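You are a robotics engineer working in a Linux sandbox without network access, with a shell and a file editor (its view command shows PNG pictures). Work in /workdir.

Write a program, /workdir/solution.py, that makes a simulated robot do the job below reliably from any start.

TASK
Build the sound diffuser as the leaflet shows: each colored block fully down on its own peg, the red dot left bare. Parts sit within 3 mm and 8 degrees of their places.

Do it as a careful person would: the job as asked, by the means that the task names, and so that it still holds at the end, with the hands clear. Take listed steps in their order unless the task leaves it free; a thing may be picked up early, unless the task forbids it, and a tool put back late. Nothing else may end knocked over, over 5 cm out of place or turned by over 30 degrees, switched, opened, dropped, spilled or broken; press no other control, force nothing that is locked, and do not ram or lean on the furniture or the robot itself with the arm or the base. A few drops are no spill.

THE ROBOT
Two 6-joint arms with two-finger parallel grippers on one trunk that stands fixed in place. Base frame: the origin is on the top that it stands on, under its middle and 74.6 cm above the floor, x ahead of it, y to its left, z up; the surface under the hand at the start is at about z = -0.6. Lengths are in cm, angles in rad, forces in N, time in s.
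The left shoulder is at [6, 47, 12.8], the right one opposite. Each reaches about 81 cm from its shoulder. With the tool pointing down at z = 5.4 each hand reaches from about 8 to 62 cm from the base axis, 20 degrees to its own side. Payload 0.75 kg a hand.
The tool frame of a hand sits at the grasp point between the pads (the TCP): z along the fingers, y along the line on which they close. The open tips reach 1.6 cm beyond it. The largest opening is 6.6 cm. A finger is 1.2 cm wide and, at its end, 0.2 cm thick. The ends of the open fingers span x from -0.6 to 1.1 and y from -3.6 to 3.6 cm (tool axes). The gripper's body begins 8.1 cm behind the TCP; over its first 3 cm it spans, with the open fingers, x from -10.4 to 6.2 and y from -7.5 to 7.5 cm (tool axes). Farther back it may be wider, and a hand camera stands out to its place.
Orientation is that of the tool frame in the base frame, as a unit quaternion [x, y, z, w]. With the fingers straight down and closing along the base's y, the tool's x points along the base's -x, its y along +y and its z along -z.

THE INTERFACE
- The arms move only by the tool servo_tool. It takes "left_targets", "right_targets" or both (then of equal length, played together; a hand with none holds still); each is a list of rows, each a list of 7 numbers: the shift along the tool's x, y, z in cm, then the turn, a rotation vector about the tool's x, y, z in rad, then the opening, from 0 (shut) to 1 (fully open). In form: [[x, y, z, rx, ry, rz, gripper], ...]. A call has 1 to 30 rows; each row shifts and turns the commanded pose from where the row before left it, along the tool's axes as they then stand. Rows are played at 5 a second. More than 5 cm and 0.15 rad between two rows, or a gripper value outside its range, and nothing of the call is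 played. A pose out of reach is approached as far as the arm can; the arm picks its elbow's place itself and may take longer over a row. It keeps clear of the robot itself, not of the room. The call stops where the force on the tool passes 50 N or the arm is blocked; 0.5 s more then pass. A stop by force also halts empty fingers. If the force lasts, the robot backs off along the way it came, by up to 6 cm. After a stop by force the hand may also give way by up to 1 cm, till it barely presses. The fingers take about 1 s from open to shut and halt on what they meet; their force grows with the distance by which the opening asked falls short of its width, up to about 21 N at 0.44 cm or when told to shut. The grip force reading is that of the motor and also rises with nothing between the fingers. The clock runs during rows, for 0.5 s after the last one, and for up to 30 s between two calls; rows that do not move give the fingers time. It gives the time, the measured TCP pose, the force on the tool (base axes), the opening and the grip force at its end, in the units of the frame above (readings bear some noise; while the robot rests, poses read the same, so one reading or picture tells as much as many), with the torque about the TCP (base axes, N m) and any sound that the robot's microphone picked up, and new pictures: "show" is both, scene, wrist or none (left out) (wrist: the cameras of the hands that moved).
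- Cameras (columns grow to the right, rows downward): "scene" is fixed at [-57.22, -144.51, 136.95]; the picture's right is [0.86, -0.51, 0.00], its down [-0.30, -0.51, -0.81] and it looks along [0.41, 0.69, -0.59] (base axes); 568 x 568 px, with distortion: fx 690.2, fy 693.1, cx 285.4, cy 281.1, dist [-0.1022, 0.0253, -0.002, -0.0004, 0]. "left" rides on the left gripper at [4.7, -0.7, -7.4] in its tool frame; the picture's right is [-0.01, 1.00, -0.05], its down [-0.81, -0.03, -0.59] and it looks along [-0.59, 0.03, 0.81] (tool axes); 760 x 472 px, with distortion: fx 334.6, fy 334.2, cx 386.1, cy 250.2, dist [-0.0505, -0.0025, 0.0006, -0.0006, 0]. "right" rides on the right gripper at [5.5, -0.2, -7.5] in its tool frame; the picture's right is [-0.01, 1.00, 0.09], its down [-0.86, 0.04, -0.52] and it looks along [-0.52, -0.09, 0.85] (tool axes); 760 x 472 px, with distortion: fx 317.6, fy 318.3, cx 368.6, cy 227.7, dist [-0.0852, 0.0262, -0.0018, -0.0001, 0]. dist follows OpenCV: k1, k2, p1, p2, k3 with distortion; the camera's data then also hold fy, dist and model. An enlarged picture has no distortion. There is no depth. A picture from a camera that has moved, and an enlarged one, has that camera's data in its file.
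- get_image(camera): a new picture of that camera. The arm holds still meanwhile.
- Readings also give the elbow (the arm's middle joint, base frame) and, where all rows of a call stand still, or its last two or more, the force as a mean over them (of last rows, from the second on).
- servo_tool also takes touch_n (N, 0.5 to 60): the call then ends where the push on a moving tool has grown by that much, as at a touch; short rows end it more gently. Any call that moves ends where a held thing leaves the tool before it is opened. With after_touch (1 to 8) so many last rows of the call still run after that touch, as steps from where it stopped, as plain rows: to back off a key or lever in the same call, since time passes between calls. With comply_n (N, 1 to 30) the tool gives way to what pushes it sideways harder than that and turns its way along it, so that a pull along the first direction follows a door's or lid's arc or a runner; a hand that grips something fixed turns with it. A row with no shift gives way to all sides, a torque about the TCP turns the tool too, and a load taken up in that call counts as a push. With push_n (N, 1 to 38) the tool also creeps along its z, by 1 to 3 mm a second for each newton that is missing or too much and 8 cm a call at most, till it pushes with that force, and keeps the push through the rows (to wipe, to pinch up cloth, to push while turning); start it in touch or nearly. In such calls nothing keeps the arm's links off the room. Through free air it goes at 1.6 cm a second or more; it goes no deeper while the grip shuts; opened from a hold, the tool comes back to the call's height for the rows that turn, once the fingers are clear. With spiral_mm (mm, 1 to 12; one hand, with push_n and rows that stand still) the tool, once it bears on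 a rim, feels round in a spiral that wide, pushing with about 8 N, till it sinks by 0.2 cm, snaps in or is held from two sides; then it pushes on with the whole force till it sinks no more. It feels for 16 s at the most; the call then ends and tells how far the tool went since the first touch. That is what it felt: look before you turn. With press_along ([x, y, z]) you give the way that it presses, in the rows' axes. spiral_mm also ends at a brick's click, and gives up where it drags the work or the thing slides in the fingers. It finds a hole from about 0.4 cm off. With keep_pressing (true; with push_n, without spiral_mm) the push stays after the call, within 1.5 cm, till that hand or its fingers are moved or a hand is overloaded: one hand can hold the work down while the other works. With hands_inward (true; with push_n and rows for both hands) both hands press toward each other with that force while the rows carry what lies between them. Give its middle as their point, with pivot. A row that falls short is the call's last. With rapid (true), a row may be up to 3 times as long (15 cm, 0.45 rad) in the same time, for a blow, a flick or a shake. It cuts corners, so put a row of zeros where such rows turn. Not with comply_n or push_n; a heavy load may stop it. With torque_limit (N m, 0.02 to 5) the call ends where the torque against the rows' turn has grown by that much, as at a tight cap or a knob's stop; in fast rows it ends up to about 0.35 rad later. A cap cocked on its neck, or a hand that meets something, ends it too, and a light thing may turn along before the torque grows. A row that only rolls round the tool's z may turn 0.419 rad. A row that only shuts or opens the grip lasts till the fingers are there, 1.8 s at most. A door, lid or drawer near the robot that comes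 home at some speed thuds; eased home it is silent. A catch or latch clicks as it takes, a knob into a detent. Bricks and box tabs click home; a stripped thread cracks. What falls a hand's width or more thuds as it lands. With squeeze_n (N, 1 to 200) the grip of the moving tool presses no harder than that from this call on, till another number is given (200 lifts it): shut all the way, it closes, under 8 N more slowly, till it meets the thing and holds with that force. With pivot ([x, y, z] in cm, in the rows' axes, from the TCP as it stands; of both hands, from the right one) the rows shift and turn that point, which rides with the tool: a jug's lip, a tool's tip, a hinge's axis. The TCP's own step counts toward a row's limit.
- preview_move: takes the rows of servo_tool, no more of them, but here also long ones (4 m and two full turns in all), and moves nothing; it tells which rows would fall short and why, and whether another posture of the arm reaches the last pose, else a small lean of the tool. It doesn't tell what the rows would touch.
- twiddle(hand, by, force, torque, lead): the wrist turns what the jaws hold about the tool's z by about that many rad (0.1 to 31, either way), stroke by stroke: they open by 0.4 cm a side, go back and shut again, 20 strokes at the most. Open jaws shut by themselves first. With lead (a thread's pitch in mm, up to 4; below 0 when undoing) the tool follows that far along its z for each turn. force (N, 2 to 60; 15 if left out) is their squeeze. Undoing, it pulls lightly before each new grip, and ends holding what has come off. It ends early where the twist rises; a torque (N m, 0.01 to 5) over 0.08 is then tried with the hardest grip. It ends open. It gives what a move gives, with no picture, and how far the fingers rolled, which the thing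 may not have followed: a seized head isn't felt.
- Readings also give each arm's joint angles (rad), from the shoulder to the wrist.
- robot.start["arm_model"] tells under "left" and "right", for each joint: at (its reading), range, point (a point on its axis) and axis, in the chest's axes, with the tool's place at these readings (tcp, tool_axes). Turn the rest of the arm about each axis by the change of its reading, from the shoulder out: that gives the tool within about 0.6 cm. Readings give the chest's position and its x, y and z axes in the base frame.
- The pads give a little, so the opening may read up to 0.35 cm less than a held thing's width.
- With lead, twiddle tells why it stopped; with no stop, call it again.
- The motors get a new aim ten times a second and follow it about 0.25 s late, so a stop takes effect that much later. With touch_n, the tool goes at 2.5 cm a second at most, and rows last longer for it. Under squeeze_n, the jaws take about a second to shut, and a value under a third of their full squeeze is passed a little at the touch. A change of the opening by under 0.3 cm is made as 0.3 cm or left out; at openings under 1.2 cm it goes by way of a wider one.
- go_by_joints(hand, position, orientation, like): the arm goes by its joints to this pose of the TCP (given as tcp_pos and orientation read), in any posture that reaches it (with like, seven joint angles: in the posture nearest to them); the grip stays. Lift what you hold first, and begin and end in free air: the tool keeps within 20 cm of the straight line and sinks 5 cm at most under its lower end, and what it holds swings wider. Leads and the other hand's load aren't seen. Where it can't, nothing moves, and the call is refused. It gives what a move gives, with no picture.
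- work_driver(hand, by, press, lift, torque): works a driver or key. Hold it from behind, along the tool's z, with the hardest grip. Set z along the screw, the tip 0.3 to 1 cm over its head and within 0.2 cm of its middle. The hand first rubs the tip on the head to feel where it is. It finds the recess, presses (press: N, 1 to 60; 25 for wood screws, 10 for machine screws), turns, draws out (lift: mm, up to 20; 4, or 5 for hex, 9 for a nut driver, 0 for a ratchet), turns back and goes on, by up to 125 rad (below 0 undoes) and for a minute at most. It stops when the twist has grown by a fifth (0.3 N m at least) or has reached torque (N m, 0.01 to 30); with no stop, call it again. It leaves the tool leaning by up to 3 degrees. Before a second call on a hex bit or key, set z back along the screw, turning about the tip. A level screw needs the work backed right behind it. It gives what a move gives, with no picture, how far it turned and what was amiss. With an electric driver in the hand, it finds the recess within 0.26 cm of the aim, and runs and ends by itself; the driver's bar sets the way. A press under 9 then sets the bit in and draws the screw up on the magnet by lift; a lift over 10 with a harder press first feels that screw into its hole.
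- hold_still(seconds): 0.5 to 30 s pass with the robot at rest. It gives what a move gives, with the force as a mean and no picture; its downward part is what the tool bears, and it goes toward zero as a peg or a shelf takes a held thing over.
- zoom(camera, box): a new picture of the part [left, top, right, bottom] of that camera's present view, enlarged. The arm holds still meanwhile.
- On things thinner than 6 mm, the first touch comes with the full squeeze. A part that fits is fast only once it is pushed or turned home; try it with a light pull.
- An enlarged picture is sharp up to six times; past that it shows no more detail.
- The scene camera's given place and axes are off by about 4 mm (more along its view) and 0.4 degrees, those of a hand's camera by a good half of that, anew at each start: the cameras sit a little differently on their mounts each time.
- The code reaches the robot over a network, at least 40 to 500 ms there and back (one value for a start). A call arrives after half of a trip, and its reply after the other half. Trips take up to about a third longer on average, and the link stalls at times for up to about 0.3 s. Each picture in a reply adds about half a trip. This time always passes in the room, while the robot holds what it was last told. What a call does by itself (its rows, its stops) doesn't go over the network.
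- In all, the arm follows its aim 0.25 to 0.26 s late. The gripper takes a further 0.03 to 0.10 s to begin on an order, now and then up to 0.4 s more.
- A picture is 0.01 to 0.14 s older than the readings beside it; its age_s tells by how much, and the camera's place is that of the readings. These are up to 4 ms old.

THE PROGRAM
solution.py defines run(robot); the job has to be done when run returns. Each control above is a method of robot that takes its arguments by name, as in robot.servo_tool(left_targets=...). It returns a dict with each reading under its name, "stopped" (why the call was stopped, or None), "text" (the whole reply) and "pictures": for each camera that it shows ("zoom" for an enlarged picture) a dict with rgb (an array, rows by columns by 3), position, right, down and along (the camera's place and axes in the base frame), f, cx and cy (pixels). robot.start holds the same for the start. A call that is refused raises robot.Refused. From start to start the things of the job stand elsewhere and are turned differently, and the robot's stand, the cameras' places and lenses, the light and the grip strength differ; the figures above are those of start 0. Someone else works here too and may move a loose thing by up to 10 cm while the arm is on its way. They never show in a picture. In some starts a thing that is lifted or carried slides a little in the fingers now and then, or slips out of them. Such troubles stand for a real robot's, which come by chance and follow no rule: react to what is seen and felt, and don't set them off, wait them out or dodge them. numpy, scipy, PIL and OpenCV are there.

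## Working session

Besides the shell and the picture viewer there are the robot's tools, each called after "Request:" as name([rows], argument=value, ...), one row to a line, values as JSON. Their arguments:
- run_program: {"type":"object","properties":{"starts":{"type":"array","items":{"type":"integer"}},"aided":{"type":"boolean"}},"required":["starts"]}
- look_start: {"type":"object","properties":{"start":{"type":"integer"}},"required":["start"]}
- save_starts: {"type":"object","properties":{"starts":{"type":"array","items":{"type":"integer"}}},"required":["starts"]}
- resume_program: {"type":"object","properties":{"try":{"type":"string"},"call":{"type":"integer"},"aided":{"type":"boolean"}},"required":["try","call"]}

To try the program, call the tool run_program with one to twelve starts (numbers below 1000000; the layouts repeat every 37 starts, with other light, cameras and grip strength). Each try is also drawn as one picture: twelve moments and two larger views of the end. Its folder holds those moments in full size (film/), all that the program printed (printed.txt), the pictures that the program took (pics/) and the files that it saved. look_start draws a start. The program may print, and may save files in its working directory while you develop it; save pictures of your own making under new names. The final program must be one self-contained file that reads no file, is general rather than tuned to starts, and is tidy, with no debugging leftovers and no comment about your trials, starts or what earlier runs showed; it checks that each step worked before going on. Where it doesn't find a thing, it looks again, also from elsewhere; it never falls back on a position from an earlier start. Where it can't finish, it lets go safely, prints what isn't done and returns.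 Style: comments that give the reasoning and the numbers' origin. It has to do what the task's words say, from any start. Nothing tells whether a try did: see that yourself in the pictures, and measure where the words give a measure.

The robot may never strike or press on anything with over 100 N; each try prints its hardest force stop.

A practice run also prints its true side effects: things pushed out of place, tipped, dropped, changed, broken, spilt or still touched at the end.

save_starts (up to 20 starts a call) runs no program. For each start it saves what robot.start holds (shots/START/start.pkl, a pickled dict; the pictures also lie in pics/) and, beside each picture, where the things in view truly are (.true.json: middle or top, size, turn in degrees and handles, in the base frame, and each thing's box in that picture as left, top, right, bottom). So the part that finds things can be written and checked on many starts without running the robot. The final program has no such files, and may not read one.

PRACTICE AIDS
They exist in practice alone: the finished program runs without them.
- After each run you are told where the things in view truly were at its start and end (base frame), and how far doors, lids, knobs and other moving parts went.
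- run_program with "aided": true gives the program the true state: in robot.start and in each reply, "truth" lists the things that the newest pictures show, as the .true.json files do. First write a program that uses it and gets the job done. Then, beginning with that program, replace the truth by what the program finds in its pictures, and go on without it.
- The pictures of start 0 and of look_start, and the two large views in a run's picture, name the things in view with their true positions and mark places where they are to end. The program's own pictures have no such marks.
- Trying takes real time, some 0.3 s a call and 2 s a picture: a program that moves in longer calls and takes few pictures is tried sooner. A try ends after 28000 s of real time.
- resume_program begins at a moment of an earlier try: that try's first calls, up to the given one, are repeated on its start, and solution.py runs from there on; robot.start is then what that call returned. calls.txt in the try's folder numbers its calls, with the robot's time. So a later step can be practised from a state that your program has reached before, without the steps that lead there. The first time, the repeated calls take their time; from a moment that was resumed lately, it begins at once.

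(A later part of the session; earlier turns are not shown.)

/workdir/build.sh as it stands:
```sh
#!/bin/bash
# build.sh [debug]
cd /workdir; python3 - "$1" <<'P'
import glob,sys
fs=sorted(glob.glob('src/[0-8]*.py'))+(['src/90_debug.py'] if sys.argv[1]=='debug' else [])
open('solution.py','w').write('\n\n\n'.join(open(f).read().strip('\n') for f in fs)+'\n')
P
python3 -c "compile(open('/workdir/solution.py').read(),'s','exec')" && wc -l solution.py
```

Request:
run_program(starts=[2062,1401,1402,1403], aided=true)

```text
start 2062: the program ran to its end; ended at 1518 s after 846 calls; force stops 0; side effects: none; picture: runs/035_start2062/film.png
truly, at the start (base frame, cm): diffuser panel middle [36.9, 16.7, 1.1], turned -105.0 degrees; cream block middle [11.4, 32.0, 1.2], turned 104.0 degrees; cream block middle [13.0, 3.0, 1.2], turned -71.0 degrees; cream block middle [19.6, 12.7, 1.2], turned -71.0 degrees; cream block middle [22.9, 37.7, 1.2], turned 16.0 degrees; orange block middle [33.6, 44.7, 2.4], turned 151.0 degrees; orange block middle [32.1, -3.7, 2.4], turned -52.0 degrees; orange block middle [47.0, 31.8, 2.4], turned -71.0 degrees; orange block middle [35.5, -14.7, 2.4], turned 48.0 degrees; teal block middle [39.1, 37.7, 3.6], turned -67.0 degrees; teal block middle [51.4, -14.4, 3.6], turned -133.0 degrees; teal block middle [44.2, -7.7, 3.6], turned -105.0 degrees; teal block middle [36.0, 2.1, 3.6], turned 173.0 degrees; brown block middle [21.8, 27.5, 4.8], turned -92.0 degrees; brown block middle [53.6, 42.0, 4.8], turned 164.0 degrees; brown block middle [45.4, 0.2, 4.8], turned -72.0 degrees
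truly, at the end (base frame, cm): diffuser panel middle [36.8, 16.8, 1.1], turned -105.0 degrees; cream block middle [43.3, 17.2, 3.2], turned 165.0 degrees; cream block middle [38.3, 14.3, 3.2], turned 76.0 degrees; cream block middle [33.2, 11.3, 3.3], turned 75.0 degrees; cream block middle [32.4, 24.3, 3.3], turned -104.0 degrees; orange block middle [41.2, 9.2, 4.5], turned -105.0 degrees; orange block middle [35.3, 19.3, 4.4], turned 165.0 degrees; orange block middle [30.3, 16.3, 4.5], turned 76.0 degrees; orange block middle [40.4, 22.3, 4.4], turned -15.0 degrees; teal block middle [34.3, 15.3, 5.7], turned 166.0 degrees; teal block middle [44.4, 21.2, 5.6], turned 165.0 degrees; teal block middle [37.2, 10.2, 5.6], turned 166.0 degrees; teal block middle [31.3, 20.4, 5.6], turned -15.0 degrees; brown block middle [42.3, 13.2, 6.8], turned 75.0 degrees; brown block middle [39.3, 18.3, 6.8], turned -15.0 degrees; brown block middle [36.4, 23.3, 6.9], turned 75.0 degrees
Looking again: the arm was held up
Looking again: the arm was held up
Looking again: the arm was held up
Looking again: the arm was held up
The diffuser is built.
views 246 real 1433 cpu 132

start 1401: the program ran to its end; ended at 1531 s after 889 calls; force stops 0; side effects: none; picture: runs/035_start1401/film.png
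truly, at the start (base frame, cm): diffuser panel middle [38.3, 12.0, 1.3], turned -111.0 degrees; cream block middle [15.3, 11.9, 1.4], turned -48.0 degrees; cream block middle [15.2, -7.6, 1.4], turned -11.0 degrees; cream block middle [12.2, 5.0, 1.4], turned -85.0 degrees; cream block middle [32.9, 49.7, 1.4], turned -79.0 degrees; orange block middle [30.1, -17.9, 2.7], turned 159.0 degrees; orange block middle [36.8, -9.4, 2.7], turned -93.0 degrees; orange block middle [30.1, -4.4, 2.7], turned -102.0 degrees; orange block middle [27.9, 39.8, 2.7], turned 6.0 degrees; teal block middle [37.5, 33.3, 4.0], turned -93.0 degrees; teal block middle [25.8, -9.2, 4.0], turned 57.0 degrees; teal block middle [31.0, 33.3, 4.0], turned 86.0 degrees; teal block middle [44.4, 35.8, 4.0], turned 50.0 degrees; brown block middle [37.2, 42.9, 5.3], turned -107.0 degrees; brown block middle [42.9, -17.6, 5.3], turned -77.0 degrees; brown block middle [44.6, -6.3, 5.3], turned -101.0 degrees
truly, at the end (base frame, cm): diffuser panel middle [38.1, 12.2, 1.3], turned -111.0 degrees; cream block middle [39.4, 9.3, 3.6], turned 69.0 degrees; cream block middle [34.3, 20.7, 3.6], turned 69.0 degrees; cream block middle [45.1, 11.9, 3.6], turned 68.0 degrees; cream block middle [33.7, 6.8, 3.6], turned -111.0 degrees; orange block middle [31.2, 12.5, 4.9], turned -21.0 degrees; orange block middle [41.9, 3.6, 4.9], turned -22.0 degrees; orange block middle [42.5, 17.6, 4.9], turned 159.0 degrees; orange block middle [36.9, 15.0, 4.9], turned 159.0 degrees; teal block middle [37.8, 5.2, 6.2], turned 69.0 degrees; teal block middle [32.8, 16.6, 6.2], turned 159.0 degrees; teal block middle [46.7, 16.0, 6.2], turned -111.0 degrees; teal block middle [35.3, 10.9, 6.2], turned -21.0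 degrees; brown block middle [38.5, 19.1, 7.4], turned 69.0 degrees; brown block middle [41.0, 13.4, 7.4], turned 69.0 degrees; brown block middle [43.5, 7.8, 7.4], turned -111.0 degrees
Looking again: the cream block is not where it was
Looking again: the arm was held up
Looking again: stopped in row 7 (left hand): the held thing left the tool; the commanded pose is now the measured one
Looking again: the arm was held up
The diffuser is built.
views 230 real 1485 cpu 156

start 1402: the program ran to its end; ended at 1385 s after 801 calls; force stops 0; side effects: none; picture: runs/035_start1402/film.png
truly, at the start (base frame, cm): diffuser panel middle [31.8, 18.3, 1.7], turned -116.0 degrees; cream block middle [9.3, 31.3, 1.8], turned 138.0 degrees; cream block middle [7.2, 7.3, 1.8], turned 6.0 degrees; cream block middle [23.3, -0.9, 1.8], turned 103.0 degrees; cream block middle [26.7, 39.6, 1.8], turned 118.0 degrees; orange block middle [37.7, 42.0, 3.1], turned -80.0 degrees; orange block middle [47.3, 41.2, 3.1], turned -71.0 degrees; orange block middle [54.6, 46.4, 3.1], turned 128.0 degrees; orange block middle [33.6, 48.5, 3.1], turned 12.0 degrees; teal block middle [41.1, 2.9, 4.4], turned 144.0 degrees; teal block middle [48.1, -3.9, 4.4], turned 122.0 degrees; teal block middle [49.0, 11.1, 4.4], turned -110.0 degrees; teal block middle [32.4, -0.6, 4.4], turned -103.0 degrees; brown block middle [52.3, 29.4, 5.7], turned -123.0 degrees; brown block middle [39.0, -9.7, 5.7], turned -107.0 degrees; brown block middle [28.6, -6.8, 5.7], turned -95.0 degrees
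truly, at the end (base frame, cm): diffuser panel middle [31.7, 18.3, 1.7], turned -116.0 degrees; cream block middle [28.7, 27.3, 4.0], turned 154.0 degrees; cream block middle [32.7, 15.3, 4.0], turned 64.0 degrees; cream block middle [38.8, 17.4, 4.0], turned 63.0 degrees; cream block middle [26.7, 13.3, 4.0], turned -26.0 degrees; orange block middle [34.8, 9.3, 5.3], turned 154.0 degrees; orange block middle [36.7, 23.4, 5.3], turned -116.0 degrees; orange block middle [24.7, 19.2, 5.3], turned 154.0 degrees; orange block middle [30.7, 21.3, 5.3], turned -26.0 degrees; teal block middle [30.8, 11.3, 6.6], turned 154.0 degrees; teal block middle [26.7, 23.3, 6.6], turned -116.0 degrees; teal block middle [28.7, 17.3, 6.6], turned -26.0 degrees; teal block middle [40.7, 21.4, 6.6], turned -116.0 degrees; brown block middle [34.7, 19.4, 7.9], turned 154.0 degrees; brown block middle [36.7, 13.4, 7.9], turned -26.0 degrees; brown block middle [32.7, 25.3, 7.9], turned 154.0 degrees
Looking again: the cream block is not where it was
Looking again: the arm was held up
Looking again: the arm was held up
Looking again: the arm was held up
Looking again: the arm was held up
The diffuser is built.
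views 247 real 1458 cpu 152

start 1403: the program ran to its end; ended at 1626 s after 831 calls; force stops 0; side effects: none; picture: runs/035_start1403/film.png
truly, at the start (base frame, cm): diffuser panel middle [30.8, 12.5, 1.0], turned -94.0 degrees; cream block middle [15.9, 13.5, 1.1], turned -91.0 degrees; cream block middle [28.7, -21.4, 1.1], turned -51.0 degrees; cream block middle [14.8, -8.5, 1.1], turned -25.0 degrees; cream block middle [14.3, 30.3, 1.1], turned 96.0 degrees; orange block middle [27.7, 29.7, 2.3], turned 53.0 degrees; orange block middle [46.5, 3.9, 2.3], turned 81.0 degrees; orange block middle [23.4, -9.6, 2.3], turned -100.0 degrees; orange block middle [31.2, 36.9, 2.3], turned 151.0 degrees; teal block middle [37.4, -3.4, 3.5], turned -103.0 degrees; teal block middle [46.9, -7.8, 3.5], turned -54.0 degrees; teal block middle [40.0, -21.2, 3.5], turned -117.0 degrees; teal block middle [41.3, 32.8, 3.5], turned -94.0 degrees; brown block middle [44.6, -13.6, 4.6], turned -143.0 degrees; brown block middle [47.0, 26.0, 4.6], turned -128.0 degrees; brown block middle [47.4, 15.4, 4.6], turned -46.0 degrees
truly, at the end (base frame, cm): diffuser panel middle [30.8, 12.5, 1.0], turned -94.0 degrees; cream block middle [36.9, 14.1, 3.1], turned -95.0 degrees; cream block middle [32.7, 10.3, 3.2], turned 85.0 degrees; cream block middle [28.4, 6.6, 3.1], turned 87.0 degrees; cream block middle [25.2, 18.8, 3.1], turned 86.0 degrees; orange block middle [28.9, 14.6, 4.3], turned -4.0 degrees; orange block middle [24.7, 10.9, 4.3], turned 86.0 degrees; orange block middle [33.2, 18.3, 4.2], turned 86.0 degrees; orange block middle [36.5, 6.1, 4.3], turned 86.0 degrees; teal block middle [37.2, 18.1, 5.4], turned -3.0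 degrees; teal block middle [32.4, 6.3, 5.4], turned -94.0 degrees; teal block middle [28.7, 10.6, 5.4], turned 177.0 degrees; teal block middle [24.9, 14.8, 5.4], turned -94.0 degrees; brown block middle [32.9, 14.3, 6.6], turned -3.0 degrees; brown block middle [29.2, 18.6, 6.6], turned 86.0 degrees; brown block middle [36.6, 10.0, 6.6], turned -3.0 degrees
Looking again: the arm was held up
Looking again: the arm was held up
Looking again: the arm was held up
Looking again: the arm was held up
Looking again: the arm was held up
The diffuser is built.
views 245 real 1431 cpu 130
```

```bash
cd /workdir && python3 tmp/chk.py runs/035_*; for d in runs/035_*; do echo == $d; grep -E '^(TESTCATCH|  miss|  true|  !! insert|PRESS)' $d/trace.txt | cut -c1-170 | awk '/TESTCATCH/{p=5} p-->0' ; done
```

```text
035_start1401 15 CBOTTOBCOTCB.CTO OK worst 0.12 teal[1 0] maxz 0.08 tilt [0, 0, 0] top3 [0.1  0.11 0.12]
035_start1402 15 CBOTTOBCOTCB.CTO OK worst 0.11 brown[2 3] maxz -0.00 tilt [0, 0, 1] top3 [0.08 0.08 0.11]
035_start1403 15 CBOTTOBCOTCB.CTO OK worst 0.16 cream[2 2] maxz 0.14 tilt [1, 2, 4] top3 [0.12 0.13 0.16]
035_start2062 15 CBOTTOBCOTCB.CTO OK worst 0.13 cream[0 0] maxz 0.08 tilt [0, 1, 1] top3 [0.08 0.12 0.13]
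== runs/035_start1401
TESTCATCH orange (2, 0) [-0.55  0.   -0.  ]
  miss [ 0.17 -0.12  1.71 -1.23 -1.38 -0.29] way [ 0.1  -0.08 -2.69] the arm was held up
  !! insert the arm was held up
  !! insert the arm was held up
  true tilts [('teal b', 30, [45.6, 23.6, 19.1])]
TESTCATCH orange (0, 2) [-0.34  0.   -0.19]
PRESS teal (0, 3)
  miss [  -5.28   34.26   -1.31   -3.78   -2.35 -175.58] way [  5.17 -34.21  11.04] stopped in row 7 (left hand): the held thing left the tool; the commanded pose is now 
  !! insert stopped in row 7 (left hand): the held thing left the tool; the commanded pose is now the 
  !! insert stopped in row 7 (left hand): the held thing left the tool; the commanded pose is now the 
TESTCATCH cream (2, 2) [-0.46 -0.01 -0.38]
  miss [ 0.43 -0.23  1.58 -1.2  -1.81 -0.75] way [ 0.    0.02 -2.4 ] the arm was held up
  !! insert the arm was held up
  !! insert the arm was held up
  true tilts [('brown ', 42, [27.8, -0.2, 18.6])]
== runs/035_start1402
TESTCATCH cream (1, 3) [-0.   -0.6  -0.01]
  miss [ 0.59  0.07  1.65 -1.25 -1.52 -0.33] way [ 0.07 -0.03 -2.44] the arm was held up
  !! insert the arm was held up
  !! insert the arm was held up
  true tilts [('cream ', 2, [38.8, 17.4, 4.1]), ('teal b', 32, [29.5, 10.3, 18.4])]
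TESTCATCH orange (2, 0) [-0.    0.39  0.  ]
  miss [ 0.63 -0.38  1.51 -2.22 -0.43  1.95] way [-0.03  0.04 -2.55] the arm was held up
  !! insert the arm was held up
  !! insert the arm was held up
  true tilts [('cream ', 2, [38.8, 17.4, 4.1]), ('orange', 5, [24.9, 19.2, 5.4]), ('teal b', 48, [26.7, 9.8, 23.6])]
TESTCATCH orange (1, 1) [0.   0.41 0.  ]
TESTCATCH cream (2, 2) [-0.62 -0.   -0.01]
  miss [ 0.23 -0.08  1.27 -0.96 -1.18  0.23] way [-0.   -0.03 -2.58] the arm was held up
  !! insert the arm was held up
  !! insert the arm was held up
  true tilts [('cream ', 2, [38.8, 17.4, 4.1]), ('teal b', 35, [22.0, 5.5, 21.4])]
TESTCATCH orange (1, 1) [-0.51  0.   -0.09]
  true tilts [('cream ', 2, [38.8, 17.3, 4.1])]
TESTCATCH cream (1, 3) [-0.44 -0.01 -0.53]
  miss [-0.44 -0.92  1.45 -2.2   0.27  0.29] way [-0.04 -0.06 -2.51] the arm was held up
  !! insert the arm was held up
  !! insert the arm was held up
  true tilts [('brown ', 55, [47.3, 24.2, 18.6])]
TESTCATCH orange (0, 2) [ 0.37 -0.    0.  ]
  true tilts []
== runs/035_start1403
TESTCATCH cream (1, 3) [ 0.   -0.48  0.  ]
  miss [-0.04  0.04  1.53 -0.86 -0.84 -0.87] way [-0.03 -0.   -2.32] the arm was held up
  !! insert the arm was held up
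  !! insert the arm was held up
  true tilts [('teal b', 49, [50.0, 30.3, 18.9])]
TESTCATCH cream (2, 2) [-0.    0.51 -0.  ]
  miss [ 0.06  0.13  1.59  1.51 -0.57 -0.18] way [-0.02  0.07 -2.42] the arm was held up
  !! insert the arm was held up
  !! insert the arm was held up
  true tilts [('teal b', 54, [15.6, 4.2, 19.9])]
TESTCATCH orange (3, 3) [-0.42 -0.   -0.08]
TESTCATCH cream (2, 2) [-0.    0.56 -0.01]
  miss [-0.02 -0.54  1.48 -2.01 -0.65  0.32] way [-0.05  0.03 -2.48] the arm was held up
  !! insert the arm was held up
  !! insert the arm was held up
  true tilts [('cream ', 14, [32.6, 10.0, 3.5]), ('orange', 2, [36.5, 6.1, 4.3]), ('teal b', 45, [45.0, 15.9, 19.8])]
TESTCATCH orange (3, 3) [-0.45 -0.   -0.08]
TESTCATCH orange (0, 2) [ 0.3  -0.    0.36]
  miss [ 0.07  0.18  1.47  0.97  0.36 -0.87] way [ 0.01 -0.05 -2.29] the arm was held up
  !! insert the arm was held up
  !! insert the arm was held up
  true tilts [('orange', 2, [36.5, 6.1, 4.3]), ('brown ', 40, [26.3, 7.4, 24.0])]
TESTCATCH cream (2, 2) [-0.   -0.39  0.  ]
  miss [ 0.03 -0.04  1.5  -1.01 -1.01 -0.32] way [ 0.05  0.01 -2.33] the arm was held up
  !! insert the arm was held up
  !! insert the arm was held up
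  true tilts [('cream ', 4, [32.7, 10.3, 3.2]), ('orange', 2, [36.5, 6.1, 4.3]), ('brown ', 31, [45.2, 22.6, 18.2])]
== runs/035_start2062
TESTCATCH cream (3, 1) [-0.   -0.49  0.  ]
  miss [ 0.16  0.28  1.58  2.48 -0.39 -0.55] way [ 0.06  0.03 -2.18] the arm was held up
  !! insert the arm was held up
  !! insert the arm was held up
  true tilts [('teal b', 66, [22.8, 8.5, 18.6])]
TESTCATCH cream (2, 2) [ 0.32 -0.    0.38]
  miss [ 0.28  0.06  1.52  1.85 -0.54 -0.62] way [-0.1  -0.05 -2.65] the arm was held up
  !! insert the arm was held up
  !! insert the arm was held up
  true tilts [('teal b', 36, [31.9, 4.9, 22.5])]
TESTCATCH cream (2, 2) [ 0.48 -0.   -0.  ]
  miss [ 0.48 -0.03  1.47 -1.32 -1.25  0.24] way [ 0.    0.11 -2.58] the arm was held up
  !! insert the arm was held up
  !! insert the arm was held up
  true tilts [('brown ', 29, [46.8, 28.8, 16.7])]
TESTCATCH cream (0, 0) [-0.01  0.43  0.01]
  miss [ 0.46 -0.09  1.36 -2.07  0.54  2.15] way [ 0.05  0.08 -2.37] the arm was held up
  !! insert the arm was held up
  !! insert the arm was held up
  true tilts [('brown ', 69, [37.8, 17.5, 18.5])]
```

```bash
cd /workdir && grep -v '^v[0-9]' runs/035_start1403/trace.txt | awk '/TESTCATCH cream \(2, 2\) \[-0.    0.56/{p=34} p-->0' | cut -c1-230; echo; grep -v '^v[0-9]' runs/035_start1402/trace.txt | awk '/TESTCATCH orange \(2, 0\)/{p=20} p-->0' | grep -v WORLD | cut -c1-200
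```

```text
TESTCATCH cream (2, 2) [-0.    0.56 -0.01]
  miss [-0.02 -0.54  1.48 -2.01 -0.65  0.32] way [-0.05  0.03 -2.48] the arm was held up
  !! insert the arm was held up
  !! insert the arm was held up
STOCK [32.47  6.02  1.3 ]
  seats c00:38/0.89 c13:9/1.00 c22:0/0.00 c31:54/0.94 o20:77/0.95 o02:19/0.95 o11:17/0.88 o33:36/0.86 t03:5/1.00 t21:44/0.68 t10:77/0.88
  true tilts [('cream ', 14, [32.6, 10.0, 3.5]), ('orange', 2, [36.5, 6.1, 4.3]), ('teal b', 45, [45.0, 15.9, 19.8])]
WORLD s 0.930 pl[31.  12.2  0.3] th[45.3 15.5 19.7] bl[ 44.5 -14.1   4.5] bl[47.4 25.5  4.5] bl[47.6 14.9  4.5] missing [0, 0, 0, 0]
MOVE left teal held [43.1 13.8 16.9] -> None [14.  -8.  -0.7] lean 10 cost 0.0 w 3.63
STOCK [32.53  6.1   1.3 ]
  seats c00:57/0.91 c13:60/0.83 c22:71/0.34 c31:74/0.89 o20:58/0.98 o02:21/0.95 o11:83/0.93 o33:119/0.97 t03:58/0.97 t21:108/0.88 t10:111/0.89
  true tilts [('cream ', 14, [32.6, 10.0, 3.5]), ('orange', 2, [36.5, 6.1, 4.3])]
WORLD s 0.930 pl[31.1 12.2  0.3] cp[32.8  9.7  3.3] tl[14.  -8.   3.3] bl[ 44.5 -14.1   4.5] bl[47.4 25.5  4.5] bl[47.6 14.9  4.5] missing [0, 0, 0, 0]
PRESS cream (2, 2)
  push 0.60/3/1 0.56/7/13 0.49/12/19 0.21/14/21 0.19/17/26 0.16/20/28 0.02/22/36 0.02/25/37 0.01/28/44 drift 0.51 0.8 True 
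  onpeg True [-0.03 -0.01 -0.06 0.9 2.33 -0.25]
MOVE left teal loose [14.  -8.  -0.7] -> (3, 2) [32.5  6.1  1.3] lean 10 cost 0.1 w 6.60
TESTCATCH orange (3, 3) [-0.45 -0.   -0.08]
  push 0.28/2/6 -0.02/5/16 -0.02/10/22 drift 0.05 0.4 True 
  onpeg True [ 0. -0. 0.01 -0.07 -0.21 -0.31]
MOVE left brown loose [47.4 25.5 -0.7] -> (0, 1) [29.5 18.4  1.3] lean 10 cost 0.2 w 5.01
  push 0.41/2/9 0.02/3/8 -0.04/7/20 -0.04/13/21 drift 0.02 0.2 True 
  onpeg True [-0.01 0. 0.04 -0.28 0.24 0.18]
MOVE right brown loose [ 44.5 -14.1  -0.7] -> (1, 2) [33.2 14.1  1.3] lean 50 cost 2.0 w 5.01
TESTCATCH orange (0, 2) [ 0.3  -0.    0.36]
  miss [ 0.07  0.18  1.47  0.97  0.36 -0.87] way [ 0.01 -0.05 -2.29] the arm was held up
  !! insert the arm was held up
  !! insert the arm was held up
STOCK [33.17 14.09  1.3 ]
  seats c00:62/0.87 c13:21/0.81 c22:0/0.00 c31:3/0.67 o20:48/0.98 o02:61/0.90 o11:38/0.89 o33:0/0.00 t03:96/0.92 t32:0/0.00 t21:12/0.92 t10:119/0.93 b01:136/0.88
  true tilts [('orange', 2, [36.5, 6.1, 4.3]), ('brown ', 40, [26.3, 7.4, 24.0])]
WORLD s 0.930 pl[31.  12.2  0.3] bh[26.4  7.3 23.9] bl[47.7 15.   4.5] missing [0, 0, 0, 0]
MOVE right brown held [28.8  5.  20. ] -> None [ 16.  -10.   -0.7] lean 50 cost 0.0 w 3.63
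STOCK [33.19 14.11  1.3 ]

TESTCATCH orange (2, 0) [-0.    0.39  0.  ]
  miss [ 0.63 -0.38  1.51 -2.22 -0.43  1.95] way [-0.03  0.04 -2.55] the arm was held up
  !! insert the arm was held up
  !! insert the arm was held up
STOCK [28.91 17.27  2.04]
  seats c13:37/0.76 c22:12/1.00 c00:25/0.72 c31:74/0.81 o02:17/1.00 o20:49/0.35 o33:86/0.95 o11:0/0.00 t03:34/0.85 t32:92/0.98
  true tilts [('cream ', 2, [38.8, 17.4, 4.1]), ('orange', 5, [24.9, 19.2, 5.4]), ('teal b', 48, [26.7, 9.8, 23.6])]
MOVE left teal held [27.2 13.  20.5] -> None [12.  -8.  -0.1] lean 36 cost 0.0 w 4.12
STOCK [28.86 17.21  2.04]
  seats c13:71/0.61 c22:75/0.91 c00:102/0.83 c31:100/0.84 o02:105/0.93 o33:86/0.87 o11:104/0.95 t03:110/0.83 t32:141/0.93
  true tilts [('cream ', 2, [38.8, 17.4, 4.1]), ('orange', 5, [24.9, 19.2, 5.4])]
PRESS orange (2, 0)
  push 0.32/1/5 0.27/5/13 0.22/10/25 0.20/14/30 0.13/17/35 0.11/19/39 0.11/22/38 0.11/25/46 drift 0.18 0.6 True 
  onpeg True [ 0.04 -0.05 0.07 0. -0.25 -0.11]
MOVE left teal loose [12.  -8.  -0.1] -> (2, 1) [28.8 17.2  2. ] lean 0 cost 0.8 w 6.58
TESTCATCH orange (1, 1) [0.   0.41 0.  ]
TESTCATCH cream (2, 2) [-0.62 -0.   -0.01]
  miss [ 0.23 -0.08  1.27 -0.96 -1.18  0.23] way [-0.   -0.03 -2.58] the arm was held up
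```

```bash
cd /workdir && ./build.sh && awk 'length>120{print FILENAME": "FNR}' solution.py; diff tmp/solution_032.py solution.py; python3 -m pyflakes solution.py 2>&1 | head -5; grep -n -i -E "debug|_CATCH|pickle|open\(" solution.py; md5sum solution.py; rm -rf tmp/src_036; cp -r src tmp/src_036
```

```text
2388 solution.py
1118,1120c1118,1120
< def shows_side(eye, hold, scale):
<     """Whether the camera sees a side of the held block. Its top alone gives its lean only to about 3 degrees."""
<     return abs(apply(inverse(hold), eye.mount[:3, 3])[0]) > BLOCK * scale / 2 + 0.15
---
> def side_shown(eye, holds, scale):
>     """How far the camera stands out beyond a side of the held block. Its top alone gives its lean only to 3 degrees."""
>     return abs((np.linalg.inv(holds) @ eye.mount)[..., 0, 3]) - BLOCK * scale / 2
1636d1635
<         self.has_missed = False                    # whether the block, held like this, has missed its peg
1692c1691
<             self.has_missed = drive.pressing() > 9 and heights[-1] > gate
---
>             missed = drive.pressing() > 9 and heights[-1] > gate
1695c1694
<             if enough or too_low or swings or self.has_missed:
---
>             if enough or too_low or swings or missed:
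1698c1697
<         if self.has_missed:
---
>         if missed:
1843a1843,1851
> def entry_costs(arm, block, grips, scale):
>     """What it costs to take a block down between others with each grip. The camera should stand just beside it.
> 
>     The taller the block, the farther an unseen lean puts its foot off. From far beside it, little of the panel shows.
>     """
>     unseen = np.interp(side_shown(arm.eye, grips, scale), (0, 0.4, 1.2, 3, 5), (4, 1, 0, 0, 4))
>     return np.where(is_square(grips), unseen * (HEIGHT[block.kind] / HEIGHT["brown"]) ** 2, np.inf)
> 
> 
1859c1867
<                 costs[~is_square(grips[usable])] = np.inf
---
>                 costs += entry_costs(arm, block, grips[usable], world.scale)
1947,1948c1955
<     well_held = is_square(arm.hold) and arm.hold_is_sure and not arm.has_missed
<     seats = [(world.seat(cell), cell) for cell in cells if well_held]
---
>     seats = [(world.seat(cell), cell) for cell in cells if is_square(arm.hold) and arm.hold_is_sure]
2005a2013
>         self.snag = None               # a seat that a block has gone down towards without getting there
2053c2061
<                 if shows_side(arm.eye, hold, self.world.scale) or slid_by(arm.expected_hold, hold, 0.2):
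---
>                 if side_shown(arm.eye, hold, self.world.scale) > 0.15 or slid_by(arm.expected_hold, hold, 0.2):
2175c2183
<         arm.load, arm.has_missed = block, False
---
>         arm.load, block.state, block.hemmed_in = block, "held", False
2177d2184
<         block.state, block.hemmed_in = "held", False
2222a2230
>         self.snag = world.seat(move.cell)
2251a2260
>         self.snag = None
2313c2322,2327
<             move = onward_move(world, holder, self.open_cells(colour) if holder.load.kind == colour else [])
---
>             # A block that has snagged may have tilted a neighbour, and hides it. So it goes back to the table first.
>             due = holder.load.kind == colour and self.snag is None
>             move = onward_move(world, holder, self.open_cells(colour) if due else [])
>         elif self.snag is not None:
>             self.focus, self.snag = self.snag[:3, 3], None
>             return self.take_stock()
python3.13: No module named pyflakes
3364ddddac08e7ea7c7c283892a96e3f  solution.py
```

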